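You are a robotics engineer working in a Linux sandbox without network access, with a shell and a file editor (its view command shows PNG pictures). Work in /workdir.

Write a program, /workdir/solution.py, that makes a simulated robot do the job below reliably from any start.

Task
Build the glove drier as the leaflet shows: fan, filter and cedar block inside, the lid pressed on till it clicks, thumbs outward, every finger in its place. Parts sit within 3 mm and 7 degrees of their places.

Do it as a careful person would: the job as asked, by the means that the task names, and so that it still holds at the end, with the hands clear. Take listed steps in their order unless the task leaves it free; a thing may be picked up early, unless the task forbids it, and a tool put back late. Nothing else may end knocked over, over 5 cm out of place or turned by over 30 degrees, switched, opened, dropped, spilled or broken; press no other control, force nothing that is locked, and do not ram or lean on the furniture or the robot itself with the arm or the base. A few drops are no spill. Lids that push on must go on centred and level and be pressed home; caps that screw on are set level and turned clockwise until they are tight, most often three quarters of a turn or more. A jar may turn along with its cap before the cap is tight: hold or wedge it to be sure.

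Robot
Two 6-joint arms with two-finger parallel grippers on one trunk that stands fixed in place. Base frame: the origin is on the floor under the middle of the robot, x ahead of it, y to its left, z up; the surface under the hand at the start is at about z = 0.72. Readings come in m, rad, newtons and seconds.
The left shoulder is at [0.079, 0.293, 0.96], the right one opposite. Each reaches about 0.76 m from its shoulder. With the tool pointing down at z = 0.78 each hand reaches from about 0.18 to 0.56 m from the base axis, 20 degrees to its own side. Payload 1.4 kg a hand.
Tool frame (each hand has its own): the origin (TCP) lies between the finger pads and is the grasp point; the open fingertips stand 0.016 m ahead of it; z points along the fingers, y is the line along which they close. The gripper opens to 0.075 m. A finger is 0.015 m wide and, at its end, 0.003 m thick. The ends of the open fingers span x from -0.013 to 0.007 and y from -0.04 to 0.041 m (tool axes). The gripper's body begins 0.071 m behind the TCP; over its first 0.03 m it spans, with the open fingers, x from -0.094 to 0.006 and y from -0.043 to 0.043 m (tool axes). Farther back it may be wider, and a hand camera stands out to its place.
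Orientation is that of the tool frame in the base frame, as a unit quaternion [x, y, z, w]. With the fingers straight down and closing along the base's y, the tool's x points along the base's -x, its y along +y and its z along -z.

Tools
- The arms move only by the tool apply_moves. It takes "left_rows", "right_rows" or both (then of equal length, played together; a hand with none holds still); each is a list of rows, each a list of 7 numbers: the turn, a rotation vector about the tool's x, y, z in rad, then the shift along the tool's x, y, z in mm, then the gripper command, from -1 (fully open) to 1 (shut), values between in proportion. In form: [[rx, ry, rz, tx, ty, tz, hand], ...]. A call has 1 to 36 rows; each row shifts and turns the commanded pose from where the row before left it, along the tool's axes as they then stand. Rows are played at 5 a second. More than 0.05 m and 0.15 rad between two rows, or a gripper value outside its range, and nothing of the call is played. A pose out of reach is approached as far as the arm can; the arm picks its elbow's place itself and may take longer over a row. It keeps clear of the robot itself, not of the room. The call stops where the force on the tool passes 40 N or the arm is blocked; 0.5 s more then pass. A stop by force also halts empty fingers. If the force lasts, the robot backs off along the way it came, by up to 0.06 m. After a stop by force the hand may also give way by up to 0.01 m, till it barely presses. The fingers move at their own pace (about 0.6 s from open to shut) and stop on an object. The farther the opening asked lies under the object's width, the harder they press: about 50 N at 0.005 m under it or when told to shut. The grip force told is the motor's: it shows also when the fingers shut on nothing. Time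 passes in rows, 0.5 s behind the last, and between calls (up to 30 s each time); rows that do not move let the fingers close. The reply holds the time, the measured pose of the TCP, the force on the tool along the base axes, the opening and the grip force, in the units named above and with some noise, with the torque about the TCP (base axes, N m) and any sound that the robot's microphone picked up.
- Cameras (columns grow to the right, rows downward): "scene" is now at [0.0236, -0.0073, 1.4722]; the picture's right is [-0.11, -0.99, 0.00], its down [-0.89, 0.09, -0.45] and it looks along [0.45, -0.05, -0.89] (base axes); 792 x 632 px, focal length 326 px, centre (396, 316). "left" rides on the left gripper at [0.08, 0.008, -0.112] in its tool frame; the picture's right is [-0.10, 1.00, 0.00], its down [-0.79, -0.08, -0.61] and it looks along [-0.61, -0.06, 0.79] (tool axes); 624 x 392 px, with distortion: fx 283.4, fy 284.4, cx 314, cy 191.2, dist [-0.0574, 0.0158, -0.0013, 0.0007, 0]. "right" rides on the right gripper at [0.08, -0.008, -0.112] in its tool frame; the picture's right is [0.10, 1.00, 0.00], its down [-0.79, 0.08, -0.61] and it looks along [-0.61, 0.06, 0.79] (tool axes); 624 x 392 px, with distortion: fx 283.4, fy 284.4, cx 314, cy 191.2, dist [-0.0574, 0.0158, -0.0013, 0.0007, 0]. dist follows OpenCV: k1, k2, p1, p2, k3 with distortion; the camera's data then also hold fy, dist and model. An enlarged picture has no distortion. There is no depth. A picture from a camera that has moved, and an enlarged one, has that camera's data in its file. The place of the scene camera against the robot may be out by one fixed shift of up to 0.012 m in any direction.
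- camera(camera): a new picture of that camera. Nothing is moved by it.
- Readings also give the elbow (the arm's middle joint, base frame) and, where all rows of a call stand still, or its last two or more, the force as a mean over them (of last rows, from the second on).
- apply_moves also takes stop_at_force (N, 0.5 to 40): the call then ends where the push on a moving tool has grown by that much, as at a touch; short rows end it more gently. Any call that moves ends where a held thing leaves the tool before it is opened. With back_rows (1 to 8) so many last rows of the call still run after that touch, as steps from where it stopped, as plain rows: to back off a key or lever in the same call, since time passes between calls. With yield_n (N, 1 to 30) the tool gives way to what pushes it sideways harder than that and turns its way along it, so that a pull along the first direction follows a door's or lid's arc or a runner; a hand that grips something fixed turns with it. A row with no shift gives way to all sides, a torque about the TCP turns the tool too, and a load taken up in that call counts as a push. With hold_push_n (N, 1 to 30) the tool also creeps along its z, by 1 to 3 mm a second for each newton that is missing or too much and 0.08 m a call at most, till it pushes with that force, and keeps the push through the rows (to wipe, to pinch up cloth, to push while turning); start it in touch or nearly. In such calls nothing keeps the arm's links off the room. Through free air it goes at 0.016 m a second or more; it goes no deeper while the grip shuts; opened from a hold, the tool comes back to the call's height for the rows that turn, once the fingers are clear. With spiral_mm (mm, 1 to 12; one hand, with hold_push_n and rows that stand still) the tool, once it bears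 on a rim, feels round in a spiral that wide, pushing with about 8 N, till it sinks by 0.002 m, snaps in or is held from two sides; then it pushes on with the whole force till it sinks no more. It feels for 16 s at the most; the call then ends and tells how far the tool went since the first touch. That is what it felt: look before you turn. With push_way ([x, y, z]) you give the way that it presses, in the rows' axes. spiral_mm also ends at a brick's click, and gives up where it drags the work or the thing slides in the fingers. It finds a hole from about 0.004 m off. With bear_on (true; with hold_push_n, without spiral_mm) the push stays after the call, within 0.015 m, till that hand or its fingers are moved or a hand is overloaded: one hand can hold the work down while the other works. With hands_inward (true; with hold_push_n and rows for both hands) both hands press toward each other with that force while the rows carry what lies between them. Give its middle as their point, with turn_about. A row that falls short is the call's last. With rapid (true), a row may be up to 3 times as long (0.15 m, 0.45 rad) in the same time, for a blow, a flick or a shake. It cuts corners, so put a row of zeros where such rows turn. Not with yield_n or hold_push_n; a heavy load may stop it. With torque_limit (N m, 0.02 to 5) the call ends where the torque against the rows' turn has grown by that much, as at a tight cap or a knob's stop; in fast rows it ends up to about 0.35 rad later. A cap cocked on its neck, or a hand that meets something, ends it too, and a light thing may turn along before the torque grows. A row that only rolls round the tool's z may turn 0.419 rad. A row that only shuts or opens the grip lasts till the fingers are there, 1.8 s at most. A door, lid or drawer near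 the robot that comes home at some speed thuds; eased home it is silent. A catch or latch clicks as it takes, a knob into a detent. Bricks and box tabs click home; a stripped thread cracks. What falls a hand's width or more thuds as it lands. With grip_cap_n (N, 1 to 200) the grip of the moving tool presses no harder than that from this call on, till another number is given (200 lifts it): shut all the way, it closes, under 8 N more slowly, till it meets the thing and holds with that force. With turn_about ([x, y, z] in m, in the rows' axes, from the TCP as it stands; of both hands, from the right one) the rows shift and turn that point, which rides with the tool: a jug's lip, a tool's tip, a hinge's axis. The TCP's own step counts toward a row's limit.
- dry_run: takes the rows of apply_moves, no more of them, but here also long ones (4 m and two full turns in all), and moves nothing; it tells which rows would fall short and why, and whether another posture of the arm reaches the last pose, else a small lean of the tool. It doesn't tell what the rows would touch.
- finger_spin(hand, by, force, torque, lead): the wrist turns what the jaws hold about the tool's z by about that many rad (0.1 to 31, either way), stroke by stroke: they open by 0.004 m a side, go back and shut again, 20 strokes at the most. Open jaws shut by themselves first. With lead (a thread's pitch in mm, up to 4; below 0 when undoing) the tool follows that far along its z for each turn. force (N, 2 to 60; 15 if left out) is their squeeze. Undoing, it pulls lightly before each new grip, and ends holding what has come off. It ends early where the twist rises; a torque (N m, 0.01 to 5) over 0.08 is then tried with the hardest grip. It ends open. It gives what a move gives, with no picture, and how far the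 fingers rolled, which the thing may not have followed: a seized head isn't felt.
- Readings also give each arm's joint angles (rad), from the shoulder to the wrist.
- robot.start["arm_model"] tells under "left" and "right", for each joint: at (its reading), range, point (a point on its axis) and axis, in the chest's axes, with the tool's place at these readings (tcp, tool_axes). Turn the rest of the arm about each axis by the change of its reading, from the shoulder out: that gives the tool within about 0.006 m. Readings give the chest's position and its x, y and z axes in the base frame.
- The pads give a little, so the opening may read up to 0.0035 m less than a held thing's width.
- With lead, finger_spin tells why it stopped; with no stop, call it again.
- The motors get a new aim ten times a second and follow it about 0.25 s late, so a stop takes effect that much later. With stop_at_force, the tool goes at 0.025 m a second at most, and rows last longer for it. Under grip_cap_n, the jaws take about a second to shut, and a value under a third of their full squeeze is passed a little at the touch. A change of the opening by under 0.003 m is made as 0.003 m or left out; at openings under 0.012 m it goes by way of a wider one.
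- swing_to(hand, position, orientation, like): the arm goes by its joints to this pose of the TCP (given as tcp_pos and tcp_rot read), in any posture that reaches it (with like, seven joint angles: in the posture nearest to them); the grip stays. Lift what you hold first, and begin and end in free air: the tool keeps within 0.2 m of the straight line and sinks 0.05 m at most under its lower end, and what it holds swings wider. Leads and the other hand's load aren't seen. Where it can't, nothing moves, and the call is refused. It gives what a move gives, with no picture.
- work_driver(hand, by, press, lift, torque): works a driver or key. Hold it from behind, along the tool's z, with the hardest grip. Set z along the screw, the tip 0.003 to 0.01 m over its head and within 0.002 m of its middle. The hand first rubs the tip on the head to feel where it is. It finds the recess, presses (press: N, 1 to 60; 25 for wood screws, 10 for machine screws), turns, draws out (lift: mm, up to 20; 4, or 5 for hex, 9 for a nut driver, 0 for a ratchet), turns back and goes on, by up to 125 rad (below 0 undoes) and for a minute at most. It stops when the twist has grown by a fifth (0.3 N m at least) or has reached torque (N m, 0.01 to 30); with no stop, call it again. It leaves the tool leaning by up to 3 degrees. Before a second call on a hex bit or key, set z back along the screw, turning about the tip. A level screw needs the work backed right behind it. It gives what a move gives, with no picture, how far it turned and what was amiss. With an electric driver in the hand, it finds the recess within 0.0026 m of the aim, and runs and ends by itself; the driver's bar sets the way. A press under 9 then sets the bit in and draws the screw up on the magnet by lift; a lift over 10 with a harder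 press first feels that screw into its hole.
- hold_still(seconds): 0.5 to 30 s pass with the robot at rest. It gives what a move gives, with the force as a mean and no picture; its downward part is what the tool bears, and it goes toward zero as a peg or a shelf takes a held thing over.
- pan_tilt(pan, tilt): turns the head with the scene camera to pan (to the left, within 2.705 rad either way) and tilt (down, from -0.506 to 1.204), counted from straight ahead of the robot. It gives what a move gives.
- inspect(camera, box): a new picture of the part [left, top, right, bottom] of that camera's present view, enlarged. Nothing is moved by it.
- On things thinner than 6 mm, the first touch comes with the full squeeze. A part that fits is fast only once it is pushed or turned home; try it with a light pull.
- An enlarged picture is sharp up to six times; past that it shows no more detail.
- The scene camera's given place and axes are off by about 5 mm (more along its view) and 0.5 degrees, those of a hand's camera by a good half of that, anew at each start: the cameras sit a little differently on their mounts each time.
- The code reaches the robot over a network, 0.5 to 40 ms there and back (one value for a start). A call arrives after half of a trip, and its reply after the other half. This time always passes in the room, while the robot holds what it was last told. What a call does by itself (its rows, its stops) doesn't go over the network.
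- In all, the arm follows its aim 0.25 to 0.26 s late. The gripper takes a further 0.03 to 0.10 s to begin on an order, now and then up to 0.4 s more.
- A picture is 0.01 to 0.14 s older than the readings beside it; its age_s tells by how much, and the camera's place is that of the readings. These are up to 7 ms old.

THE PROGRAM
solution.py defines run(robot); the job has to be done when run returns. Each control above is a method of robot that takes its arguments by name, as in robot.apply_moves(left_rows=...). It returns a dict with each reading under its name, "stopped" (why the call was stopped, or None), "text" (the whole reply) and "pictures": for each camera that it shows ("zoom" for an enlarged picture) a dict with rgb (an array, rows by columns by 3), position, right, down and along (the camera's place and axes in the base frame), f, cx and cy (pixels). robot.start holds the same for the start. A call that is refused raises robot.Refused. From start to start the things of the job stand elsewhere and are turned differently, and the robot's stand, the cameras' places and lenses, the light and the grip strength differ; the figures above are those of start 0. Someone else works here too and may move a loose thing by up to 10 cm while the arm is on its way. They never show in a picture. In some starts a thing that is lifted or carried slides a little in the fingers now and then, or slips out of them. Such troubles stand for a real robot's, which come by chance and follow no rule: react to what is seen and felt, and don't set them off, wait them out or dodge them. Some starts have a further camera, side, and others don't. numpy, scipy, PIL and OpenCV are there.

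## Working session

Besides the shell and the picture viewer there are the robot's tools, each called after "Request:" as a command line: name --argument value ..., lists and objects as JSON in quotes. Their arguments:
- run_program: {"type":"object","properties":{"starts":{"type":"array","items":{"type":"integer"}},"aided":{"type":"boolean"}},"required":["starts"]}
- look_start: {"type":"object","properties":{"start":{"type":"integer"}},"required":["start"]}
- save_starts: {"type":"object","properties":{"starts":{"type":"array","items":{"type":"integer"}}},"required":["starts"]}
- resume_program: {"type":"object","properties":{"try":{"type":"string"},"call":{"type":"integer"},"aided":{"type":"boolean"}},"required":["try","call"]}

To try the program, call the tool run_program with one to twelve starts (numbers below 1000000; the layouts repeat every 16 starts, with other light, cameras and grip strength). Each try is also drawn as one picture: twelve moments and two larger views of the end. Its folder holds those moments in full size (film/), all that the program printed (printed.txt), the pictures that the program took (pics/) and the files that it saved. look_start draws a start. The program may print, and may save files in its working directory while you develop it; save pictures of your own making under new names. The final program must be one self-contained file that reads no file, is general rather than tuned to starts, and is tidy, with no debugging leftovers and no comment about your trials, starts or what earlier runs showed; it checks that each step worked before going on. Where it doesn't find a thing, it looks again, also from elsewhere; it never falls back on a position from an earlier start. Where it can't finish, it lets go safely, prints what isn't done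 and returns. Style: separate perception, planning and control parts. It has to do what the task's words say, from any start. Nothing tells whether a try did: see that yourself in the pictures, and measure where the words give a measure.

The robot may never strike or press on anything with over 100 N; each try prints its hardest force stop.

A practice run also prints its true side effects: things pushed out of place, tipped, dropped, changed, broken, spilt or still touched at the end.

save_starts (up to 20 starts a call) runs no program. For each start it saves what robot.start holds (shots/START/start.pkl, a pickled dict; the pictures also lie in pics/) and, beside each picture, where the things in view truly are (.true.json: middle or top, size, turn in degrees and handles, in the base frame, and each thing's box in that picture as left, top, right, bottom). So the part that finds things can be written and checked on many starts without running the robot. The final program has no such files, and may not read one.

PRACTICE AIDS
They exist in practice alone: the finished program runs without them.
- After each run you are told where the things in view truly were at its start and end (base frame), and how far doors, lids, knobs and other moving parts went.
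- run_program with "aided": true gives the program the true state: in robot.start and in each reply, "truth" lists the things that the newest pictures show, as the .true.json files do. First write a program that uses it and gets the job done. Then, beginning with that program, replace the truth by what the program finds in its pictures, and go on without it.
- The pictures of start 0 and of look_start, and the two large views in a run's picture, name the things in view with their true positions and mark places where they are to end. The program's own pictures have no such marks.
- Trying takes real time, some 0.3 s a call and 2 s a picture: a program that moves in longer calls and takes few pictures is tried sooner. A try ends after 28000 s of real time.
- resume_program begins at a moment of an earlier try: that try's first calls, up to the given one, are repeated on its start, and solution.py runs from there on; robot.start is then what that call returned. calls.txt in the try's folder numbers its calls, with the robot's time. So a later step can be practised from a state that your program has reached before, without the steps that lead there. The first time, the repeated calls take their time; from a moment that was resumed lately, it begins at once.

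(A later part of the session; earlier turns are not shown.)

```bash
cd /workdir; cat src/h3_job.py
```

```text
# ======================================================================================
# The job: the leaflet, step by step
# ======================================================================================

class Builder:
    MOST_SETBACKS, MOST_GOES = 8, 20

    def __init__(self, robot):
        self.foundation, self.steps = leaflet_steps()
        self.place = Workplace(robot, [seat.kind for seat in [self.foundation] + self.steps])
        self.world, self.arms = self.place.world, self.place.arms
        self.errands, self.setbacks = 6, []
        self.mishaps = (Trouble, robot.Refused, ValueError, LookupError, cv2.error)   # an odd picture may upset a computation

    def left_to_do(self):
        return [seat for seat in self.steps if seat.part is None]

    def open_seats(self):
        return [seat for seat in self.left_to_do() if seat.holder.part]

    def loose_parts(self):
        return [part for part in self.world.parts if not part.hangs_from(self.foundation.part)]

    def attempt(self, task, action, *arguments):
        """Tells whether an action went well. If not, the hands are freed; too many setbacks at one task end the job."""
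        if self.setbacks.count(task) >= self.MOST_SETBACKS:
            raise Trouble(f"too many setbacks ({task})")
        try:
            action(*arguments)
        except self.mishaps as trouble:
            note(f"{task}: {trouble}")
            self.setbacks.append(task)
            self.free_hands()
            return False
        return True

    def build(self):
        while self.foundation.part is None:
            if self.attempt("getting ready", self.place.get_ready):
                self.foundation.part = self.world.all_of(BASE)[0]
        self.carry_on()

    def carry_on(self):
        """Take stock and work on the leaflet's next open step, till none is left."""
        goes = []
        while True:
            if not self.attempt("taking stock", self.take_stock):
                continue
            if not self.left_to_do():
                return
            seat = self.left_to_do()[0]
            goes.append(seat)
            if goes.count(seat) > self.MOST_GOES:
                raise Trouble(f"the {seat.name} couldn't be fitted")
            self.attempt(seat.name, self.work_on, seat)

    def take_stock(self):
        """Check that everything, fitted or loose, is still where it was, and find again what isn't."""
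        holders = [seat for seat in dict.fromkeys(step.holder for step in self.steps) if seat.part]
        gone = self.place.survey(holders, self.open_seats())
        for part in gone:
            note(f"the {part.name} isn't where it was")
        for seat in self.steps:
            if seat.part in gone:
                seat.part = None
        self.place.find_missing(self.open_seats())
        while self.refill():
            self.place.find_missing(self.open_seats())
        self.place.stand_by()

    def refill(self):
        """Count a part as fitted that is found to sit right in a seat into which it was pressed; tells whether there is one."""
        for seat, part in itertools.product(self.open_seats(), self.loose_parts()):
            if (seat.clicked if seat.kind is LID else seat.presses) and seat.holds(part) and not part.doubtful:
                seat.fill(part)
                return True
        return False

    def choose(self, seat):
        """The loose part that is best moved next on the way to filling a seat, and the leg that moves it."""
        errand = self.errands > 0 and self.fetch_early()
        self.errands = self.errands - 1 if errand else 0
        errand = errand or self.clear_drier(seat.kind)
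        if errand:
            return errand
        parts = [part for part in self.loose_parts() if part.kind is seat.kind]
        if not parts:
            self.place.search_anew()
            raise Trouble("it can't be found")
        parts.sort(key=lambda part: -part.middle[1] - seat.guides(part))
        cost, chosen, leg = np.inf, None, None
        for grasps, part in itertools.product((seat.kind.grasps, seat.kind.all_grasps), parts):
            if cost > (REGRASP_TOLL + 3 if grasps is seat.kind.grasps else 3 * REGRASP_TOLL):
                its_cost, its_leg = Planner(self.world, part, self.arms, grasps).transfer(seat)
                if its_cost < cost:
                    cost, chosen, leg = its_cost, part, its_leg
        return (chosen, leg) if leg else self.make_room(parts[:1]) or self.rescue(parts)

    def aside(self, part, shun):
        """A leg that takes a part to a handier place on the mat, away from the parts to `shun`."""
        seat = min((seat for seat in self.steps if seat.kind is part.kind), key=lambda seat: seat.part is not None)
        return Planner(self.world, part, self.arms, part.kind.all_grasps).transfer(seat, shun)[1]

    def hardship(self, part, ghosts=()):
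        """The cost of the easiest way to take a part up."""
        start = Planner(self.world, part, self.arms, part.kind.all_grasps, ghosts=ghosts).start()
        return start.best.min() if start.best_visit() else np.inf

    def fetch_early(self):
        """A part that will be hard to get at once the drier has grown before it, and a leg that fetches it now."""
        ghosts = [Frame(seat.T, None, seat.kind.shape) for seat in self.left_to_do()]
        base = self.foundation.part
        for part in self.loose_parts():
            if part.middle[0] > base.middle[0] and not any(seat.kind is part.kind for seat in self.steps[:4]):
                later = self.hardship(part, ghosts)
                leg = later > 4.5 and self.hardship(part) + 2 < later and self.aside(part, [base])
                if leg:
                    return part, leg
        return None

    def clear_drier(self, due):
        """The topmost part that lies loose in or on the drier though another kind is due, and a leg that takes it away."""
        base = self.foundation.part
        for part in sorted(self.loose_parts(), key=lambda part: -part.middle[2]):
            if part.kind is not due and (np.abs(carry(inv(base.T), part.middle)[:2]) < base.shape.high[:2]).all():
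                leg = self.aside(part, [base])
                if leg:
                    return part, leg
        return None

    def make_room(self, blocked):
        """A part that stands in the way of the last of the `blocked` ones, and a leg that takes it aside, if any."""
        part = blocked[-1]
        movable = [other for other in self.loose_parts() if other not in blocked and not other.kind.large
                   and norm(other.middle - part.middle) < .19 + other.shape.reach]
        visit = Planner(self.world, part, self.arms, part.kind.all_grasps, movable).start().best_visit()
        if not visit or not visit.blockers or len(blocked) > 3:
            return None
        for other in visit.blockers:
            leg = self.aside(other, blocked)
            if leg:
                return other, leg
        return self.make_room(blocked + visit.blockers[:1])

    def rescue(self, parts):
        """One of the parts that none of their own grasps will move, and a leg that gets it onto the open mat anyhow."""
        for part in parts:
            visit = plan_pinch(self.world, part, self.arms)
            if visit:
                return part, (visit, None, None)
        raise Trouble(f"no hand can get at the {parts[0].name}")

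    def work_on(self, seat):
        """Take a part to a seat, or to a place from which it can be taken there."""
        part, (visit, stop, next_visit) = self.choose(seat)
        arm = visit.arm
        attempted = part.T @ visit.symmetry @ visit.grasp.T @ visit.skew
        try:
            take_hold(self.place, part, visit)
            if visit.grasp.rough:
                lift(self.place, arm)
                abandon(self.place, arm)
                return arm.back_away()
            if seat.guides(part) and (seat.presses < len(part.kind.forces) or part.kind is LID):
                visit.symmetry = seat.symmetry_of(part)
                return fitting(self.place, visit, seat).finish()
            lift(self.place, arm)
            see_load(self.place, arm)
            placing = self.approach(next_visit, seat if stop is None else None, stop)
            attempted = placing.tool_at(0)
            placing.finish()
        except Trouble:
            arm.failures.append(attempted)
            raise

    def approach(self, visit, seat, stop):
        """Bring the held part over its seat or its stop; where it slides in the fingers, plan anew."""
        arm, part = visit.arm, visit.arm.held
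        for _ in range(4):
            if strayed(part, visit.grasp):
                stop, visit = Planner(self.world, part, [arm], [arm.grasp()]).release(seat)
            placing = fitting(self.place, visit, seat) if stop is None else Placing(self.place, visit, stop)
            placing.approach()
            if not strayed(part, visit.grasp):
                return placing
        raise Trouble(f"the {part.name} keeps sliding in the fingers")

    def free_hands(self):
        """After trouble: set down what is still held, in a rougher way each time that fails, and back away."""
        for arm in self.arms:
            for set_down in (self.set_down, abandon, abandon, Workplace.forget_load):
                try:
                    if arm.held:
                        arm.set_grip(0, arm.held.kind.squeeze)
                        (set_down if arm.width > 3 * MM else Workplace.forget_load)(self.place, arm)
                    arm.back_away()
                    break
                except self.mishaps as trouble:
                    note(f"freeing the {arm.name} hand: {trouble}")

    def set_down(self, place, arm):
        """Leave the held part in a seat that it is well into, or else stand it on the mat."""
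        part = arm.held
        seats = [seat for seat in self.open_seats() if seat.kind is part.kind]
        if any(seat.misfit(part)[0] < 6 * MM and seat.misfit(part)[1] < .6 * part.kind.sinks for seat in seats):
            return let_go(Visit(arm, None, arm.grasp(), OPEN, 0))
        lift(place, arm)
        see_load(place, arm)
        stop, visit = Planner(self.world, part, [arm], [arm.grasp()]).release()
        self.approach(visit, None, stop).finish()


def run(robot):
    builder = Builder(robot)
    try:
        builder.build()
    except builder.mishaps as trouble:
        note(f"giving up: {trouble}")
        builder.free_hands()
    left = builder.left_to_do()
    note("not done: " + ", ".join(seat.name for seat in left) if left else "the glove drier is built")
```

```bash
cd /workdir; cat src/f_planning.py
```

```text
# ======================================================================================
# Planning: grasps, regrasps and paths
# ======================================================================================

def hand_points():
    """Points over the fingers and the gripper's body, which finger each rides on, and the berth each needs."""
    points, rides = [np.r_[GRIPPER.skin(15 * MM), CAMERA_MOUNT.skin(12 * MM)]], [0]
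    for side, finger in zip((1, -1), FINGERS):
        fine, coarse = finger.skin(3 * MM), finger.skin(8 * MM)
        points.append(np.r_[fine[fine[:, 2] > -15 * MM], coarse[coarse[:, 2] <= -15 * MM]])
        rides.append(side)
    rides, points = np.repeat(rides, [len(p) for p in points]), np.vstack(points)
    return points, rides, .055 * (12 * MM - points[:, 2])


HAND_POINTS, HAND_RIDES, HAND_BERTH = hand_points()
EXTREMES = np.unique((HAND_POINTS @ np.r_[box(1, .3, (.2, 3)), box(1, 1, (-1, .3)), box(.2, 1, (.1, 1))].T).argmax(0))
HAND_EXTREMES, EXTREME_RIDES = np.c_[HAND_POINTS[EXTREMES], np.ones(len(EXTREMES))], HAND_RIDES[EXTREMES]
LIMB_BALLS = [(1, np.linspace((0, 0, .16), (0, 0, UPPER_ARM), 3), .06),
              (2, np.linspace((0, 0, .03), (FOREARM[0], 0, FOREARM[1]), 7), .055),
              (3, np.linspace((0, 0, 0), (0, 0, -WRIST), 3), .05),
              (3, np.linspace((.03, 0, -.02), (.06, 0, -WRIST), 3), .048)]


def hand_at(opening):
    return HAND_POINTS + np.outer(HAND_RIDES, Y) * opening / 2


class Obstacles:
    """Bodies to keep clear of, as a flat list of solids."""

    def __init__(self, bodies):
        self.planes, corners = [], []
        for body in bodies:
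            T = body.T
            for solid in body.shape.bulk:
                self.planes.append(solid.planes @ inv(T))
                corners.append(carry(T, solid.corners))
        self.low, self.high = np.array([c.min(0) for c in corners]), np.array([c.max(0) for c in corners])

    def gaps(self, points, berth, enough):
        """The room that points of shape (poses, n, 3) have beyond their berth, for each pose, up to `enough`."""
        berth = np.broadcast_to(berth, points.shape[:2]).ravel()
        flat, gaps = points.reshape(-1, 3), np.full(len(berth), enough)
        low, high = flat - (berth + enough)[:, None], flat + (berth + enough)[:, None]
        for k in np.flatnonzero(((self.low < high.max(0)) & (self.high > low.min(0))).all(1)):
            near = np.flatnonzero(low[:, 2] < self.high[k, 2])
            near = near[((low[near] < self.high[k]) & (high[near] > self.low[k])).all(1)]
            depth = (flat[near] @ self.planes[k][:, :3].T + self.planes[k][:, 3]).max(1)
            gaps[near] = np.minimum(gaps[near], depth - berth[near])
        return gaps.reshape(points.shape[:2]).min(1)

    def arm_gaps(self, arm, q, opening, enough, load=None):
        """The room left round an arm, and the points of its `load` in the tool's axes, at postures (n, 6)."""
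        def placed(T, points):
            return points @ T[:, :3, :3].transpose(0, 2, 1) + T[:, None, :3, 3]

        frames = arm.model.frames(q)
        sets = [(frames[link], balls, radius) for link, balls, radius in LIMB_BALLS]
        sets.append((frames[6], hand_at(opening), HAND_BERTH))
        if load is not None:
            sets.append((frames[6], load, 0.))
        return np.min([self.gaps(placed(T, points), berth, enough) for T, points, berth in sets], 0)


def backed_off(tool, way, distance):
    """Tool poses moved back along the fingers (way 0) or straight up (way 1)."""
    T = tool.copy()
    T[..., :3, 3] += (Z if way else -tool[..., :3, 2]) * distance
    return T


def likeness(tools, other):
    """1 for poses that are the same as another, falling to 0 at about 40 mm or 30 degrees from it."""
    return np.maximum(1 - norm(tools[..., :3, 3] - other[:3, 3]) / .04 - norm(norm(tools[..., :3, :3] - other[:3, :3])) / .8, 0)


def near_trunk(arm, q):
    """Whether, at any of these postures, the robot may refuse to bring its hand so close to itself."""
    return q[:, 2].max() > 2.3 or Obstacles([Frame(shape=TRUNK)]).arm_gaps(arm, q, OPEN, .1).min() < 40 * MM


def posture_costs(arm, q, care):
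    """For postures (2, n, 6) at work and lifted: a joint near its end, a stretched or folded elbow and a reach across cost more."""
    room, stretch = joint_room(q).min(0), np.maximum(1.5 - q[..., 2].min(0), 0)
    cost = 2 * (np.maximum(.3 - room, 0) / .25) ** 2 + care * (stretch / .4) ** 2 + 2 * np.maximum(q[0, ..., 2] - 2.3, 0)
    return np.where(room > .05, cost + (np.maximum(-q[0, ..., 0] * arm.side - .9, 0) / .2) ** 2, np.inf)


class Visit:
    """How an arm holds a part at one place, and how it comes and goes there with open fingers.

    The tool comes in turned from the grasp by `skew`, and the part is left to settle between the shutting
    fingers. The `blockers` are loose parts that have to be taken out of its way first.
    """

    STAND_OFF = 45 * MM

    def __init__(self, arm, symmetry, grasp, opening, way, skew=np.eye(4), blockers=()):
        self.arm, self.symmetry, self.grasp, self.opening, self.way = arm, symmetry, grasp, opening, way
        self.skew, self.blockers, self.allowed = skew, blockers, False


class Station:
    """A pose at which a part is taken up or set down, with a cost for each arm, symmetry and grasp.

    The costs start from the postures and from what has failed before; `examine` adds what the obstacles have to say.
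    """

    SKEWS = [(0, 0), (10, 0), (-10, 0), (0, 14), (0, -14), (12, 15), (12, -15), (-12, 15), (-12, -15)]

    def __init__(self, planner, T, rise, push=0., toll=0., askew=False, easy_lean=50 * DEG):
        self.kind, self.grasps, self.arms, self.obstacles = planner.kind, planner.grasps, planner.arms, planner.obstacles
        self.T, self.rise, self.visits, self.movable, self.symmetries = T, rise, {}, planner.movable, planner.symmetries
        self.itself = Obstacles([Frame(T, None, self.kind.shape)])
        angles = np.array(self.SKEWS if askew else self.SKEWS[:1]) * DEG
        self.skews = np.array([shift(0, 0, 8 * MM) @ pose(rot([x, 0, z])) @ shift(0, 0, -8 * MM) for x, z in angles])
        tools = (T @ self.symmetries)[:, None, None] @ planner.holds @ self.skews[:, None]
        self.tools = tools.reshape(-1, len(self.grasps), 4, 4)
        lean = np.arccos(np.clip(-self.tools[..., 2, 2], -1, 1))
        lever = norm((self.tools[..., :3, 3] - self.tools[..., :3, :3] @ (.044, 0, .22) - T[:3, 3])[..., :2])
        cost = (lean / easy_lean) ** 2 + (lever / .1) ** 2 * push / 28 + toll + [grasp.cost / 2 for grasp in self.grasps]
        cost += np.tile(norm(angles) / (4 * DEG), len(self.symmetries))[:, None] * (1 + planner.widths / .1)
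        clear = self._roughly_clear(planner)
        self.costs = np.full((len(self.arms), *cost.shape), np.inf)
        for costs, arm in zip(self.costs, self.arms):
            costs[clear] = cost[clear] + self._reach_costs(arm, self.tools[clear], 1 if push else .5)
        self.best = self.costs.min(1)

    def _roughly_clear(self, planner):
        """At which of the tool's poses the outermost points of the hand meet nothing."""
        hand = self.tools @ HAND_EXTREMES.T + self.tools[..., 1:2] * np.outer(planner.widths / 2, EXTREME_RIDES)[:, None]
        hand = hand[..., :3, :].swapaxes(-1, -2)
        clear = hand[..., 2].min(-1) > planner.world.mat.T[2, 3] - MAT_THICKNESS
        if clear.any():
            clear[clear] = self.obstacles.gaps(hand[clear], HAND_BERTH[EXTREMES], MM) > 0
        return clear

    def _reach_costs(self, arm, tools, care):
        q = np.array([arm.model.readings(backed_off(tools, 1, height)) for height in (0, self.rise)])
        return posture_costs(arm, q, care) + 1.5 * sum(likeness(tools, failed) for failed in arm.failures)

    def examine(self, a, g):
        """The visit for this arm and grasp; None if looking at it has changed its cost."""
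        s = self.costs[a, :, g].argmin()
        if (a, s, g) not in self.visits:
            self.costs[a, s, g] += self._find_visit(a, s, g)
        elif self._allowed(self.visits[a, s, g], self.tools[s, g]):
            return self.visits[a, s, g]
        else:
            self.costs[a, s, g] = np.inf
            self.costs[a] += .5 * likeness(self.tools, self.tools[s, g])
        self.best[a] = self.costs[a].min(0)
        return None

    def best_visit(self, most=np.inf):
        """The cheapest visit that stands examination, if that costs less than `most`."""
        while self.best.min() < most:
            visit = self.examine(*np.unravel_index(self.best.argmin(), self.best.shape))
            if visit:
                return visit
        return None

    def _find_visit(self, a, s, g):
        """Choose the way in and the opening of the fingers; gives the cost of the room and the view that they leave."""
        arm, grasp, tool = self.arms[a], self.grasps[g], self.tools[s, g]
        ample, least = 6 * MM, np.inf
        lifted = arm.model.readings(np.array([backed_off(tool, 1, self.rise * k) for k in (0, .5, 1)]))
        spare = self.obstacles.arm_gaps(arm, lifted, grasp.width, ample).min()
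        for way, play in itertools.product((0, 1), (9 * MM, 5 * MM, 2.5 * MM)) if spare > 0 else ():
            handicap, opening = .15 * way + (9 * MM - play) * 60, min(grasp.width + 2 * play, OPEN)
            if handicap >= least:
                continue
            q = arm.model.readings(np.array([backed_off(tool, way, Visit.STAND_OFF * k) for k in (0, .2, .45, .7, 1)]))
            if joint_room(q).min() > .03 and self.itself.arm_gaps(arm, q, opening, ample).min() > -1 * MM:
                gap = min(spare, self.obstacles.arm_gaps(arm, q, opening, ample).min())
                blockers = [part for part, bulk in self.movable.items()
                            if gap > 0 and bulk.arm_gaps(arm, np.r_[q, lifted], opening, ample).min() < MM]
                cost = handicap + 2 * (1 - gap / ample) ** 2 + 2 * REGRASP_TOLL * len(blockers)
                cost += self._blindness(arm, backed_off(tool, way, 28 * MM)) if gap > 0 else np.inf
                if cost < least:
                    least, (symmetry, skew) = cost, divmod(s, len(self.skews))
                    self.visits[a, s, g] = Visit(arm, self.symmetries[symmetry], grasp, opening, way, self.skews[skew], blockers)
        return least

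    def _blindness(self, arm, tool):
        """A cost for other things hiding the part from the hand's camera, and for that looking too flat or too steeply."""
        eye, shape = tool @ arm.eye.local, self.kind.shape
        targets = carry(self.T, shape.centre + box(1, 1, 1) * (shape.high - shape.low) * .35)
        rays = np.linspace(eye[:3, 3], targets, 30, axis=1)[:, 2:-2]
        hidden = (self.obstacles.gaps(rays, 0., MM) < 0).mean()
        slant, askance = angle_between(eye[:3, 2], -Z) / DEG, np.arccos(abs(eye[:3, 2] @ self.T[:3, 2])) / DEG
        return 5 * hidden ** 3 + (max(slant - 50, 0) / 25) ** 2 + (max(32 - askance, 0) / 30) ** 2 * self.kind.round

    def _allowed(self, visit, tool):
        """Ask the robot, once, whether it will come this close to its own body."""
        if not visit.allowed:
            arm, poses = visit.arm, [tool, backed_off(tool, visit.way, visit.STAND_OFF), backed_off(tool, 1, self.rise)]
            visit.allowed = all(arm.allows(nudged(arm, q, (-9 * MM, 0, -3 * MM))[None], visit.opening)
                                for q in arm.model.readings(np.array(poses)) if near_trunk(arm, q[None]))
        return visit.allowed


REGRASP_TOLL = 3.


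def cheapest_chain(best, stopovers):
    """The cost and the links (station, hold, station) of the best way from station 0 to station 1.

    `best` has the cost of each hold, that is of each arm with each grasp, at each station.
    """
    holding, sources, history, totals = best[0], np.zeros(best.shape[1], int), [], []
    for count in range(max(stopovers) + 1):
        arrival = holding + best
        history.append((sources, arrival.argmin(1)))
        totals.append(arrival[1].min() if count in stopovers else np.inf)
        departure = arrival.min(1)[:, None] + REGRASP_TOLL + best
        departure[:2] = np.inf
        holding, sources = departure.min(0), departure.argmin(0)
    links, station = [], 1
    for sources, holds in history[np.argmin(totals)::-1]:
        links.insert(0, (sources[holds[station]], holds[station], station))
        station = links[0][0]
    return min(totals), links


def cheapest_route(stations, stopovers, most=np.inf):
    """The cost and the first leg (visit, next station, visit there) of the best way from station 0 to station 1."""
    best, shape = np.array([station.best.ravel() for station in stations]), stations[0].best.shape
    while True:
        cost, links = cheapest_chain(best, stopovers)
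        if cost >= most:
            return np.inf, None
        visits = []
        for source, hold, target in links:
            for n in (source, target):
                visits.append(stations[n].examine(*np.unravel_index(hold, shape)))
                best[n] = stations[n].best.ravel()
        if all(visits):
            return cost, (visits[0], stations[links[0][2]], visits[1])


def free_spots(world, part, count=5, shun=()):
    """Places on the mat, well apart and away from the parts to `shun`, with the most room round them."""
    spots = carry(world.mat.T, grid((.16, .02), (.38, .02), 0, 0, 0, 0)[:, :3] + (-.06, 0, 0))
    spots = spots[np.abs(carry(inv(world.mat.T), spots)[:, 0] + .06) < .17 - part.shape.reach]
    spots = spots[spots[:, 0] > .28]
    things = [body for body in world.in_the_way(but=part) if body not in (world.mat, world.table)]
    room = Obstacles(things).gaps(spots[:, None] + np.outer([8, 50, 150], Z) * MM, 0., .12)
    fittings = np.vstack([s.corners for s in world.mat.shape.solids[2:]])
    room = np.minimum(room, norm(spots[:, None] - carry(world.mat.T, fittings)).min(1) + 15 * MM)
    room -= np.abs(spots[:, 0] - .33) * .1
    for other in shun:
        room[norm(spots - other.middle) < .19 + part.shape.reach] = 0
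    chosen = []
    while len(chosen) < count and room.max() > min(part.shape.reach, 24 * MM):
        chosen.append(spots[room.argmax()])
        room[norm(spots - chosen[-1]) < .09] = 0
    return chosen


class Planner:
    """Ways to move one part with some arms and grasps, counting on the `movable` parts being taken out of the way.

    A leg is (the visit that takes it up, the pose on the mat where it is set down or None for its seat, the visit there).
    `ghosts` are further bodies to keep clear of.
    """

    def __init__(self, world, part, arms, grasps, movable=(), ghosts=()):
        self.world, self.part, self.kind, self.arms, self.grasps = world, part, part.kind, arms, grasps
        self.holds, self.widths = np.array([grasp.T for grasp in grasps]), np.array([grasp.width for grasp in grasps])
        self.movable, self.symmetries = {other: Obstacles([other]) for other in movable}, part.kind.symmetries
        self.obstacles = Obstacles([body for body in world.in_the_way(but=part) if body not in movable] + list(ghosts))

    def start(self):
        return Station(self, self.part.T, 25 * MM, askew=self.grasps is self.kind.all_grasps)

    def _stopovers(self, shun=()):
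        """Poses on the mat at which the part may be set down to be taken up another way."""
        kind, stations = self.kind, []
        for spot, up in itertools.product(free_spots(self.world, self.part, shun=shun), kind.ups):
            upright = up[2] == 1
            for yaw in np.arange(0, 2 * np.pi / (len(kind.symmetries) if upright else 1), 30 * DEG):
                T = kind.resting(up, yaw, spot)
                skin = carry(moved(T, 3 * MM * Z), kind.shape.skin(5 * MM))
                if self.obstacles.gaps(skin[None], np.minimum(8 * MM, skin[:, 2] - spot[2] - MM), MM)[0] > 0:
                    stations.append(Station(self, T, 20 * MM, toll=0 if upright else 1))
        return stations

    def _goal(self, seat):
        easy_lean = (14 if self.kind is FILTER else 50) * DEG
        return Station(self, seat.T, self.kind.sinks + 15 * MM, self.kind.push, easy_lean=easy_lean)

    def transfer(self, seat, shun=()):
        """The cost of getting the part into a seat, and the first leg of that.

        With parts to `shun`, the first leg only takes it to a place on the mat away from these.
        """
        ends = [self.start(), self._goal(seat)]
        cost, leg = (np.inf, None) if shun else cheapest_route(ends, [0], REGRASP_TOLL + 3)
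        if not leg and all(station.best_visit() for station in ends):
            cost, leg = cheapest_route(ends + self._stopovers(shun), range(bool(shun), 4))
        return cost, leg and (leg[0], None if leg[1] is ends[1] else leg[1].T, leg[2])

    def release(self, seat=None):
        """The rest of a leg for a part that is held: into the seat if that can be, else onto the mat."""
        visit = seat and self._goal(seat).best_visit(6)
        if visit:
            return None, visit
        back = [Station(self, self.part.origin, 20 * MM)] if self.kind.large and self.part.origin is not None else []
        stations = [station for station in self._stopovers() + back if station.best_visit(20)]
        if not stations:
            raise Trouble(f"there is nowhere to put the {self.part.name} as it is held")
        station = min(stations, key=lambda station: station.best.min())
        return station.T, station.best_visit()


def pinches(part):
    """Rough grasps from all round, wherever a part as it lies has two sides that face away from each other.

    The sides may stand at an angle to the pads; the part then turns as the fingers shut.
    """
    cell, pad, nearby, grasps = 1.5 * MM, np.ones((8, 10)), np.ones((5, 5)), []
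    skin, half = carry(part.T, part.shape.skin(cell)) - part.middle, int(part.shape.reach / cell) + 8
    for bearing, slant, lean in itertools.product(np.arange(0, 360, 15), (0, 12, -12), leans(60, 10)):
        R = rot(Z * bearing * DEG) @ rot(X * slant * DEG) @ rot(Y * lean * DEG) @ DOWNWARD
        points, sides = skin @ R, np.full((2, 2 * half, 2 * half), -1, np.float32)
        for side, sign in zip(sides, (1, -1)):
            np.maximum.at(side, tuple((points[:, ::2] / cell + half).astype(int).T), sign * points[:, 1])
        left, right = (cv2.dilate(side, pad) for side in sides)
        width, middle = left + right, (left - right) / 2
        slope = (cv2.dilate(middle, nearby) - cv2.erode(middle, nearby)) / (4 * cell)
        firm = (cv2.dilate(width, nearby) < width + 2 * MM) & (cv2.erode(width, nearby) > np.maximum(.6 * width, 3 * MM))
        cells = np.argwhere(firm & (slope < 1.9) & (width < OPEN - 7 * MM))
        width, slope = width[tuple(cells.T)], slope[tuple(cells.T)]
        tcps = np.insert((cells - half) * cell, 1, middle[tuple(cells.T)], 1) - 8 * MM * Z
        above = tcps @ R[2] + (FINGERTIP * MM @ R[2]).min() - abs(R[2, 1]) * width / 2 > skin[:, 2].min() + 1.2 * MM
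        strips = np.where(above, np.round(tcps[:, 0] / part.shape.reach * 2.5), np.nan)
        for strip in np.unique(strips[above]):
            within = np.flatnonzero(strips == strip)
            for k in {within[pick(tcps[within] @ R[2])] for pick in (np.argmin, np.argmax)}:
                cost = 4 * slope[k] + abs(strip) + abs(slant) / 6 + (tcps[k] - tcps[within].mean(0)) @ R[2] / .02
                grasps.append(Grasp(inv(part.T) @ pose(R, part.middle + R @ tcps[k]), float(width[k]), cost, rough=True))
    return grasps


def plan_pinch(world, part, arms):
    """A visit that gets some hold on a part which none of its own grasps can take up, if there is one."""
    planner = Planner(world, part, arms, pinches(part))
    planner.symmetries = planner.symmetries[:1]
    return planner.start().best_visit()


def plan_view(world, arms, spot, beside, ghosts, sought=None):
    """An arm and a posture from which its camera sees a spot well, from another side than the points `beside` do.

    `ghosts` are further bodies to keep clear of. The part `sought` is what is thought to be there.
    """
    ways = np.array([rot(Z * bearing) @ rot(Y * slant) @ Z for bearing in np.arange(0, 360, 20) * DEG
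                     for slant in np.array([8, 22, 36, 50, 62]) * DEG])
    obstacles, others, choices = Obstacles(world.in_the_way() + ghosts), Obstacles(world.in_the_way(but=sought)), []
    targets = sought.skin() if sought else spot + grid((.02, .01), (.02, .01), 0, 0, 0, 0)[:, :3]
    targets = targets[::len(targets) // 25 + 1]
    lines = targets[:, None] + ways[:, None, None] * np.arange(4, 200, 4)[:, None] * MM
    hidden = (others.gaps(lines.reshape(-1, *lines.shape[2:]), -MM, MM) < 0).reshape(len(ways), -1).mean(1)
    parallax = np.arccos(np.clip((ways @ unit(beside - spot).T).max(1), -1, 1))
    costs = np.maximum(40 * DEG - parallax, 0) * 3 + 3 * np.abs(.87 - ways[:, 2]) + 4 * hidden
    eyes = np.array([pose(aligning(Z, -way) @ rot(Z * roll) @ rot(-X * 14 * DEG), spot + way * distance) for way in ways
                     for distance in (.24, .3) for roll in np.arange(0, 360, 30) * DEG])
    costs = np.repeat(np.where(hidden < .8, costs, np.inf), len(eyes) // len(ways))
    for arm in arms:
        postures = arm.model.readings(eyes @ inv(arm.eye.local))
        room = joint_room(postures)
        choices += [(costs[k] + max(.3 - room[k], 0) * 2, arm, postures[k]) for k in np.flatnonzero((room > .06) & (costs < 9))]
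    for _, arm, q in sorted(choices, key=lambda choice: choice[0]):
        if arm.model.pose(q)[2, 3] > world.mat.T[2, 3] + .11 and obstacles.arm_gaps(arm, q[None], OPEN, .03)[0] > .02:
            if not near_trunk(arm, q[None]) or arm.allows(q[None], arm.opening):
                return arm, q
    raise Trouble("no hand can look there")


def nudged(arm, q, by):
    """A posture near q that moves the tool by about that much, keeping its attitude as far as it can."""
    goal, weight = moved(tool_pose(q, arm.side), by), np.r_[1, 1, 1, .08, .08, .08]
    for _ in range(8):
        T = tool_pose(q, arm.side)
        miss = np.r_[goal[:3, 3] - T[:3, 3], rotvec(goal[:3, :3] @ T[:3, :3].T)] * weight
        J = jacobian(q, arm.side) * weight[:, None]
        q = q + np.linalg.solve(J.T @ J + .002 * np.eye(6), J.T @ miss)
        q = np.clip(q, JOINT_RANGE[:, 0] + [.1, .1, .6, .1, .3, .1], JOINT_RANGE[:, 1] - [.1, .1, .2, .1, .3, .1])
    return q


def timed(arm, corners, speed=1.):
    """One posture for each row along a chain of postures, with a soft start and stop."""
    dense = np.vstack([np.linspace(a, b, 12, endpoint=False) for a, b in zip(corners, corners[1:])] + [corners[-1]])
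    tools = tool_pose(dense, arm.side)
    swing = norm(np.diff(tools[:, :3, :3], axis=0).reshape(-1, 9)) / np.sqrt(2)
    effort = np.max([np.abs(np.diff(dense, axis=0)).max(1) / .11, norm(np.diff(tools[:, :3, 3], axis=0)) / .035,
                     swing / .11], 0)
    clock = np.r_[0, np.cumsum(effort / speed + 1e-9)]
    ticks = np.linspace(0, clock[-1], int(clock[-1]) + 2)
    rows = np.array([np.interp(ticks, clock, joint) for joint in dense.T]).T
    rows = np.vstack([rows[:1], rows, rows[-1:], rows[-1:]])
    return (rows[:-2] + rows[1:-1] + rows[2:]) / 3


def plan_path(arm, goal, obstacles, opening, load=None):
    """Postures, one for each row, that take the arm to the goal posture well clear of everything."""
    start, ample = arm.q, 22 * MM
    ends = arm.model.pose(np.array([start, goal]))[:, :3, 3]
    end_gaps = obstacles.arm_gaps(arm, np.array([start, goal]), opening, ample, load)

    def chains():
        yield [start, goal]
        for rise, inward in itertools.product((.0, .03, .06, .1, .15, .2), (0, .07)):
            top = max(ends[:, 2].min() + rise, min(ends[:, 2].max(), ends[:, 2].min() + .08) + rise / 2)
            yield [start] + [nudged(arm, q, (-inward * (p[0] > .3), 0, max(top - p[2], rise / 3)))
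                             for q, p in zip((start, goal), ends)] + [goal]
        for rise in (.04, .12):
            up, over = (nudged(arm, q, (0, 0, rise)) for q in (start, goal))
            for bent in (up, over, arm.rest):
                yield [start, up, np.r_[start[0], bent[1:]], np.r_[goal[0], bent[1:]], over, goal]
        random = np.random.default_rng(0)
        for _ in range(60):
            yield [start] + [nudged(arm, q, random.normal((0, 0, .08), .06))
                             for q in (start, (start + goal) / 2, goal)] + [goal]

    least, best = np.inf, None
    for tries, chain in enumerate(chains()):
        path = timed(arm, chain)
        dense = np.linspace(np.vstack([start, path[:-1]]), path, 2, endpoint=False, axis=1).reshape(-1, 6)
        away = norm(arm.model.pose(dense)[:, None, :3, 3] - ends)
        wanted = np.minimum((end_gaps - 2 * MM + .25 * away).min(1), ample)
        gaps = obstacles.arm_gaps(arm, dense, opening, ample, load)
        lack = (wanted - gaps).max() if (gaps > np.minimum(wanted, 2 * MM)).all() else np.inf
        if lack < least and (not near_trunk(arm, path) or arm.allows(path[::-len(path) // 30][::-1], arm.opening)):
            least, best = lack, path
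        if least < (1 if tries < 13 else 8) * MM:
            break
    if best is None:
        raise Trouble(f"no clear way for the {arm.name} arm")
    return best
```

```bash
cd /workdir; cat src/h1_workplace.py src/e1_world.py
```

```text
# ======================================================================================
# The job: keeping track of things
# ======================================================================================

class Workplace:
    """The robot's arms and head with what they know of the table, where parts of the given kinds are to be found."""

    def __init__(self, robot, kinds):
        self.kinds, self.world, self.head = kinds, World(), Head(robot)
        self.arms = [Arm(robot, name) for name in SIDES]
        self.overview, self.complete, self.looks, self.spots, self.chances = None, None, [], None, None
        self.vanished = []   # parts that weren't seen where they were; till they are found, their places are kept clear of

    def obstacles(self, arm):
        others = [body for other in self.arms if other is not arm for body in other.hand() + other.limbs]
        return Obstacles(self.world.in_the_way(but=arm.held) + others + self.vanished)

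    def travel(self, arm, q):
        """Take one arm to a posture, with the other out of its way."""
        self.park(but=arm)
        arm.travel(q, self.obstacles(arm))

    def park(self, but=None):
        for arm in self.arms:
            if arm is not but and not arm.parked:
                arm.travel(arm.rest, self.obstacles(arm))

    def stand_by(self):
        """Park the arms with their commands known, which is what the robot's dry runs start from."""
        self.park()
        for arm in self.arms:
            arm.take_up_command()

    def missing(self):
        kinds = list(self.kinds)
        for part in self.world.parts:
            kinds.remove(part.kind)
        return kinds

    def forget_load(self, arm):
        """Open a hand whose part has to be looked for anew."""
        self.world.parts.remove(arm.held)
        self.search_anew([arm.held])
        arm.held = None
        arm.set_grip(min(arm.width + 15 * MM, OPEN))

    def _new_overview(self, view):
        return Survey(self.world, view, [body for arm in self.arms for body in arm.hand() + arm.limbs], None, self.complete)

    def get_ready(self):
        """Clear the view, find the mat and the parts, and get to know the arms."""
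        for arm in self.arms:
            arm.follow(timed(arm, [arm.q, arm.rest]))
        self._first_overview()
        self.overview.find(self.missing())
        self.overview.outline_clutter()
        for arm in self.arms:
            self._calibrate(arm)
        self.search_anew()
        self._clear_doubts()
        self.overview.outline_clutter()

    def _first_overview(self):
        """Turn the head one way after another till it makes out the mat, the base and the lid."""
        for pan, tilt in Head.POSES:
            self.head.turn(pan, tilt)
            view, self.world.parts, self.world.clutter = self.head.mosaic(), [], []
            try:
                locate_mat(self.world, view)
            except Trouble as trouble:
                note(trouble)
                continue
            self.overview = self._new_overview(view)
            self.overview.outline_clutter()
            self.overview.find([BASE, LID])
            if len(self.world.parts) == 2:
                return
        raise Trouble("the drier's base and lid can't be found")

    def _calibrate(self, arm):
        """Learn where the camera sits on the gripper, and how the arm differs from its readings."""
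        postures = [arm.model.readings(pose(rot(-Y * lean) @ rot(Z * yaw * arm.side) @ DOWNWARD,
                                            carry(self.world.mat.T, (x, y * arm.side, z))))
                    for x, y, z, yaw, lean in [(-.1, .08, .17, -.3, .1), (-.04, .1, .19, -.5, .6),
                                               (-.09, .28, .15, 1., .1), (-.08, .2, .15, -1.3, .15)]]
        for k, q in enumerate(q for q in postures if joint_room(q) > .03):
            self.travel(arm, q)
            if k == 0:
                views = [(arm.picture(), arm.width)]
                arm.set_grip(25 * MM)
                views.append((arm.picture(carry(arm.tool.T, box(.02, .03, (-.04, .02)))), arm.width))
                locate_eye(arm, views)
                arm.set_grip(OPEN)
            look(self.world, arm)

    def survey(self, holders, open_seats):
        """Look over the table again; gives the parts that aren't where they were, which are forgotten.

        The `holders` are the filled seats whose parts carry others, the base's first.
        """
        self.park()
        base, earlier, self.overview = holders[0].part, self.overview, self._new_overview(self.head.mosaic())
        if LID in self.missing():   # it may hide much of the rest
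            self.find_missing(open_seats)
        self.overview.relocate(base, holders)
        gone = [part for part in self.world.parts if part is not base and not self.overview.confirms(part, earlier)]
        self.vanished = [part for part in self.world.parts if any(part.hangs_from(other) for other in gone)]
        self.world.parts = [part for part in self.world.parts if part not in self.vanished]
        if gone:
            self.search_anew(self.vanished)
        return self.vanished

    def search_anew(self, lost=()):
        """Forget where missing parts have been looked for; they are likeliest near where the `lost` ones were last."""
        self.spots = self.world.table_spots()
        self.chances = 1 + sum((5 * np.exp(-(norm((self.spots - part.middle)[:, :2]) / .11) ** 2) for part in lost),
                               np.zeros(len(self.spots)))

    def find_missing(self, open_seats):
        known = list(self.world.parts)
        self._find(self.overview, open_seats, least=.2)
        for part in self.world.parts:
            part.doubtful |= part not in known
        self._clear_doubts(open_seats)
        self.vanished = []
        if not self.missing():
            self.complete, self.overview.stands = self.overview, [part.copy() for part in self.world.parts]

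    def _find(self, survey, open_seats, **options):
        for seat in open_seats:
            if seat.kind in self.missing() and not any(norm(part.T[:3, 3] - seat.T[:3, 3]) < .015 for part in self.world.parts):
                survey.find_in(seat)
        survey.find(self.missing(), **options)

    def _look_closer(self, spot, open_seats, suspects):
        """Look for what is missing about a spot, through a hand's camera and from a new side; gives that survey.

        The `suspects` are doubtful parts there, which are forgotten unless they are found again.
        """
        earlier = [self.overview] + [survey for there, survey in self.looks if norm(there - spot) < .04]
        eyes = np.array([survey.eye for survey in earlier])
        arm, q = plan_view(self.world, self.arms, spot, eyes, self.vanished, *suspects[:1])
        self.travel(arm, q)
        look(self.world, arm)
        view = arm.picture(np.vstack([spot + box(.06, .06, .025)] + [part.middle + box(*[part.shape.reach] * 3) for part in suspects]))
        view.frame = arm.eye.copy()
        self.world.parts = [part for part in self.world.parts if part not in suspects]
        survey = Survey(self.world, view, arm.hand(), earlier[-1])
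        self.looks.append((spot, survey))
        self._find(survey, open_seats, hints=suspects)
        return survey

    def _likeliest_spot(self):
        """Where to look next for what is missing, if anywhere: the more often a spot was seen, the less it promises."""
        promise = self.overview.promise(self.spots, self.missing()) * self.chances
        nearness = np.exp(-(norm(self.spots[:, None] - self.spots) / .04) ** 2)
        return self.spots[(nearness @ promise * promise ** .5).argmax()] if promise.max() > 1.7 else None

    def _clear_doubts(self, open_seats=()):
        """Look closer at doubtful parts, and then, while any is missing, at the likeliest places first."""
        checked, self.looks = [], []
        while True:
            doubtful = [part for part in self.world.parts if part.doubtful
                        and sum(norm(part.middle - spot) < .03 for spot in checked) < 2]
            spot = doubtful[0].middle if doubtful else self._likeliest_spot() if self.missing() else None
            if spot is None:
                return
            checked.append(spot)
            suspects = [part for part in doubtful if part.kind.hue == doubtful[0].kind.hue and norm(part.middle - spot) < .09]
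            distance = norm((self.spots - spot)[:, :2])
            seen = distance < .035
            try:
                seen |= self._look_closer(spot, open_seats, suspects).sees(self.spots) & (distance < .07)
            except Trouble as trouble:
                note(f"no closer look: {trouble}")
            self.chances[seen & (not doubtful)] *= .08
            if sum(norm(spot - other) < .03 for other in checked) > 1:
                for part in set(self.world.parts) - set(suspects):
                    part.doubtful &= part.merit < .4 or part in shifted(suspects, [part])
# ======================================================================================
# Perception: what is known of the table
# ======================================================================================

def corners_of(*bodies):
    return np.vstack([carry(body.T, body.shape.corners) for body in bodies])


class World:
    """Everything on and round the table, in the robot's base frame."""

    def __init__(self):
        self.mat = Frame(shift(.45, 0, .729), None, mat_shape(), "mat")
        self.table = Frame(None, self.mat, block((-272, 600), 596, (-40, -9), WOOD), "table")
        self.plate = Frame(None, None, PLATE, "the robot's plate")
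        self.walls = [Frame(None, self.mat, block((-700, 700), (side * 598, side * 700), (-9, 900), GREY), "wall")
                      for side in (1, -1)]
        self.trunk = Frame(None, None, TRUNK, "the robot's trunk")
        self.clutter, self.parts = [], []

    def bodies(self):
        """What is known well enough to be drawn."""
        return [self.mat, self.table, self.plate] + self.walls + self.parts

    def in_the_way(self, but=None):
        return [body for body in self.bodies() + self.clutter + [self.trunk] if body is not but]

    def all_of(self, kind):
        return [part for part in self.parts if part.kind is kind]

    def ground(self, points):
        """The height of the mat or the table under points."""
        local = carry(inv(self.mat.T), points)[..., :2]
        on_mat = ((local > self.mat.shape.low[:2]) & (local < self.mat.shape.high[:2])).all(-1)
        return self.mat.T[2, 3] - np.where(on_mat, 0, MAT_THICKNESS)

    def floors(self, kind, point):
        """The heights at which a part may rest about a point: on the table, the mat, the base's floor or the lid."""
        floors = np.unique(self.ground(point + box(7 * MM, 7 * MM, 0)))
        for large, top in () if kind.large else ((BASE, 8 * MM), (LID, 4 * MM)):
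            for support in self.all_of(large):
                if (np.abs(carry(inv(support.T), point)[:2]) < support.shape.high[:2] - 4 * MM).all():
                    floors = np.maximum(floors[-1:], support.T[2, 3] + top)
        return floors

    def put_down(self, part, eye, floor=None):
        """Slide a part along the line of sight from `eye` till it rests on a floor, or else on what is nearest under it."""
        way, height = (part.middle - eye) / (part.middle - eye)[2], part.middle[2]
        part.T = moved(part.T, way * ((floor or self.mat.T[2, 3]) - corners_of(part)[:, 2].min()))
        if floor is None:
            corners, rises = corners_of(part), np.arange(0, .2, 1.5 * MM)
            part.T = moved(part.T, way * (self.ground(corners - way * MAT_THICKNESS / 2) - corners[:, 2]).max())
            line = part.middle + np.outer(rises, way)
            near = [other for other in self.parts
                    if other is not part and norm(line - other.middle).min() < other.shape.reach + part.shape.reach]
            if near:
                free = Obstacles(near).gaps(part.skin() + (line - part.middle)[:, None], -1.5 * MM, MM) > 0
                landings = np.flatnonzero(free & ~np.r_[False, free[:-1]])
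                part.T = moved(part.T, way * rises[min(landings, key=lambda k: abs(line[k, 2] - height), default=0)])

    def let_tip(self, part):
        """Turn a part about its middle as its weight would, where it lies over the mat's edge."""
        middle = part.middle
        skin = carry(part.T, part.shape.skin(2 * MM)) - middle

        def height(R):
            points = skin @ R.T
            return (self.ground(points + middle) - points[:, 2]).max()

        best = np.eye(3)
        for step in np.array([12, 8, 8, 4, 4, 4, 2, 2, 1]) * DEG:
            turns = [rot(rot(Z * bearing) @ X * step) @ best for bearing in np.arange(0, 360, 22.5) * DEG]
            best = min([best] + turns, key=lambda R: round(height(R) / (.1 * MM)))
        part.T = pose(best @ part.T[:3, :3], np.r_[middle[:2], height(best)] + best @ (part.T[:3, 3] - middle))

    def lies_flat(self, part):
        height = np.abs(corners_of(part)[:, 2].min() - self.floors(part.kind, part.middle)).min()
        return part.kind.off_rest(part.T[2, :3]) < 1.5 * DEG and height < 1.5 * MM

    def _gaps(self, part, points):
        """How far the points are from the mat, the table and the parts other than this one."""
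        near = [body for body in [self.mat, self.table] + self.parts
                if body is not part and norm(body.middle - part.middle) < body.shape.reach + part.shape.reach]
        return np.min([body.shape.distance(carry(inv(body.T), points)) for body in near], 0)

    def has_room(self, part):
        """Whether the place of a part isn't taken by something else."""
        return (self._gaps(part, (part.skin() + part.middle) / 2) < 0).mean() < .35

    def can_stay(self, part):
        """Whether a part would stay as it is posed: clear of the others, with its weight over what it touches."""
        skin = part.skin()
        gaps, sunk = self._gaps(part, skin), self.ground(skin[:, None] + box(2.5 * MM, 2.5 * MM, 0)).min(1) - skin[:, 2]
        if (gaps < -3 * MM).mean() > .03 or sunk.max() > 4 * MM:
            return False
        gaps = np.min([gaps] + [body.shape.distance(carry(inv(body.T), skin)) for body in self.clutter], 0)
        feet = skin[gaps < 2.5 * MM, :2].astype(np.float32)
        return len(feet) > 2 and cv2.pointPolygonTest(cv2.convexHull(feet), tuple(part.middle[:2]), True) > -3 * MM

    def loose_prior(self, part, place=3 * MM, angle=4 * DEG):
        if self.lies_flat(part):
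            return Prior(part, (place, place, .3 * MM), (.3 * DEG, .3 * DEG, angle))
        return Prior(part, (place, place, 1.5 * MM), angle)

    def table_spots(self):
        """Points a little above the table, or above the drier where that stands, all over where parts may be."""
        spots = carry(self.mat.T, grid((.24, .03), (.57, .03), 0, 0, 0, 0)[:, :3] + (-.02, 0, 0))
        spots[:, 2] = [self.floors(THUMB, spot)[-1] + 10 * MM for spot in spots]
        return spots[Obstacles(self.clutter + [self.trunk]).gaps(spots[:, None], 0., .01) > 0]

    def in_work_area(self, point):
        x, y, _ = carry(inv(self.mat.T), point)
        return -.31 < x < .24 and abs(y) < .6


class Head:
    """The scene camera."""

    POSES = [(0., 1.05), (0., 1.15), (.1, .98), (-.1, 1.1)]

    def __init__(self, robot):
        self.robot, self.frame, self.whole = robot, None, None

    def turn(self, pan, tilt):
        self.robot.pan_tilt(pan=pan, tilt=tilt)
        picture = self.robot.camera(camera="scene")["pictures"]["scene"]
        self.frame = Frame(View.mount(picture))
        self.whole = View.of(picture, self.frame)

    def _enlarged(self, box):
        return View.of(self.robot.inspect(camera="scene", box=[int(v) for v in box])["pictures"]["zoom"], self.frame)

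    def picture(self, points):
        """An enlarged picture that holds the points, with a frame of its own."""
        view = self._enlarged(self.whole.box_round(points, 8, 6))
        view.frame = self.frame.copy()
        return view

    def mosaic(self, zoom=3):
        """Enlarged pictures of all that the arms can reach, joined into one view."""
        pixels = self.whole.project(box((.12, .92), .66, (.72, .72)))
        tile, low, high = self.whole.size // zoom, pixels.min(0), pixels.max(0)
        counts = np.minimum(np.ceil((high - low) / tile), zoom).astype(int)
        first = np.clip((low + high - counts * tile) // 2, 0, self.whole.size - counts * tile)
        views = [self._enlarged([*(first + tile * at), *(first + tile * at + tile)]) for at in np.ndindex(*counts)]
        offsets = [np.round(views[0].centre - view.centre).astype(int) for view in views]
        image = np.zeros((*(offsets[-1] + views[-1].size)[::-1], 3), np.uint8)
        for (left, top), view in zip(offsets, views):
            image[top:top + view.size[1], left:left + view.size[0]] = view.image
        return View(image, views[0].f, views[0].centre, self.frame)


def locate_mat(world, view):
    """Find the mat by its green felt, and correct the scene camera's place by it and by the robot's plate."""
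    small = view.shrunk(3)
    red, green, blue = cv2.split(cv2.GaussianBlur(small.image.astype(np.float32), (0, 0), 1))
    felt = (1.76 * green > red + blue + 2) & (green > np.maximum(red, blue))
    felt = cv2.morphologyEx(felt.astype(np.uint8), cv2.MORPH_OPEN, np.ones((5, 5)))
    _, labels, stats, _ = cv2.connectedComponentsWithStats(felt)
    areas = np.r_[0, stats[1:, cv2.CC_STAT_AREA]]
    points = small.at_height(np.argwhere(areas[labels] > .25 * areas.max())[:, ::-1], world.mat.T[2, 3])[:, :2]
    if len(points) < 500:
        raise Trouble("the mat isn't in view")
    (_, right), (far, left) = np.percentile(points, (3, 97), axis=0)
    world.mat.T = shift(far - 96 * MM, (right + left) / 2, world.mat.T[2, 3])
    mat, camera = Prior(world.mat, (.02, .04, 0), (0, 0, 2 * DEG)), Prior(view.frame, 8 * MM, .5 * DEG)
    on_mat = [(small, [world.mat], world.bodies())]
    search(on_mat, mat, grid((.024, .002), (.06, .002), 0, 0, 0, (.03, .005)), 1.5)
    fit(on_mat, [mat, camera], (4, 3, 2))
    against_table = corners_of(world.table)[:, 0].min() < corners_of(world.plate)[:, 0].max() + 20 * MM
    traced = [world.mat] + [world.plate] * int(against_table)
    fit([(small, traced, world.bodies())], [mat, camera], (9, 9, 5, 3), 500)
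    fit([(view, traced, world.bodies())], [mat, camera], (5, 3, 2, 1.3), 500)
    if Outline(view, [world.mat], world.bodies()).agreement()[0][0] < .5:
        raise Trouble("the mat's edges aren't where its felt is")
```

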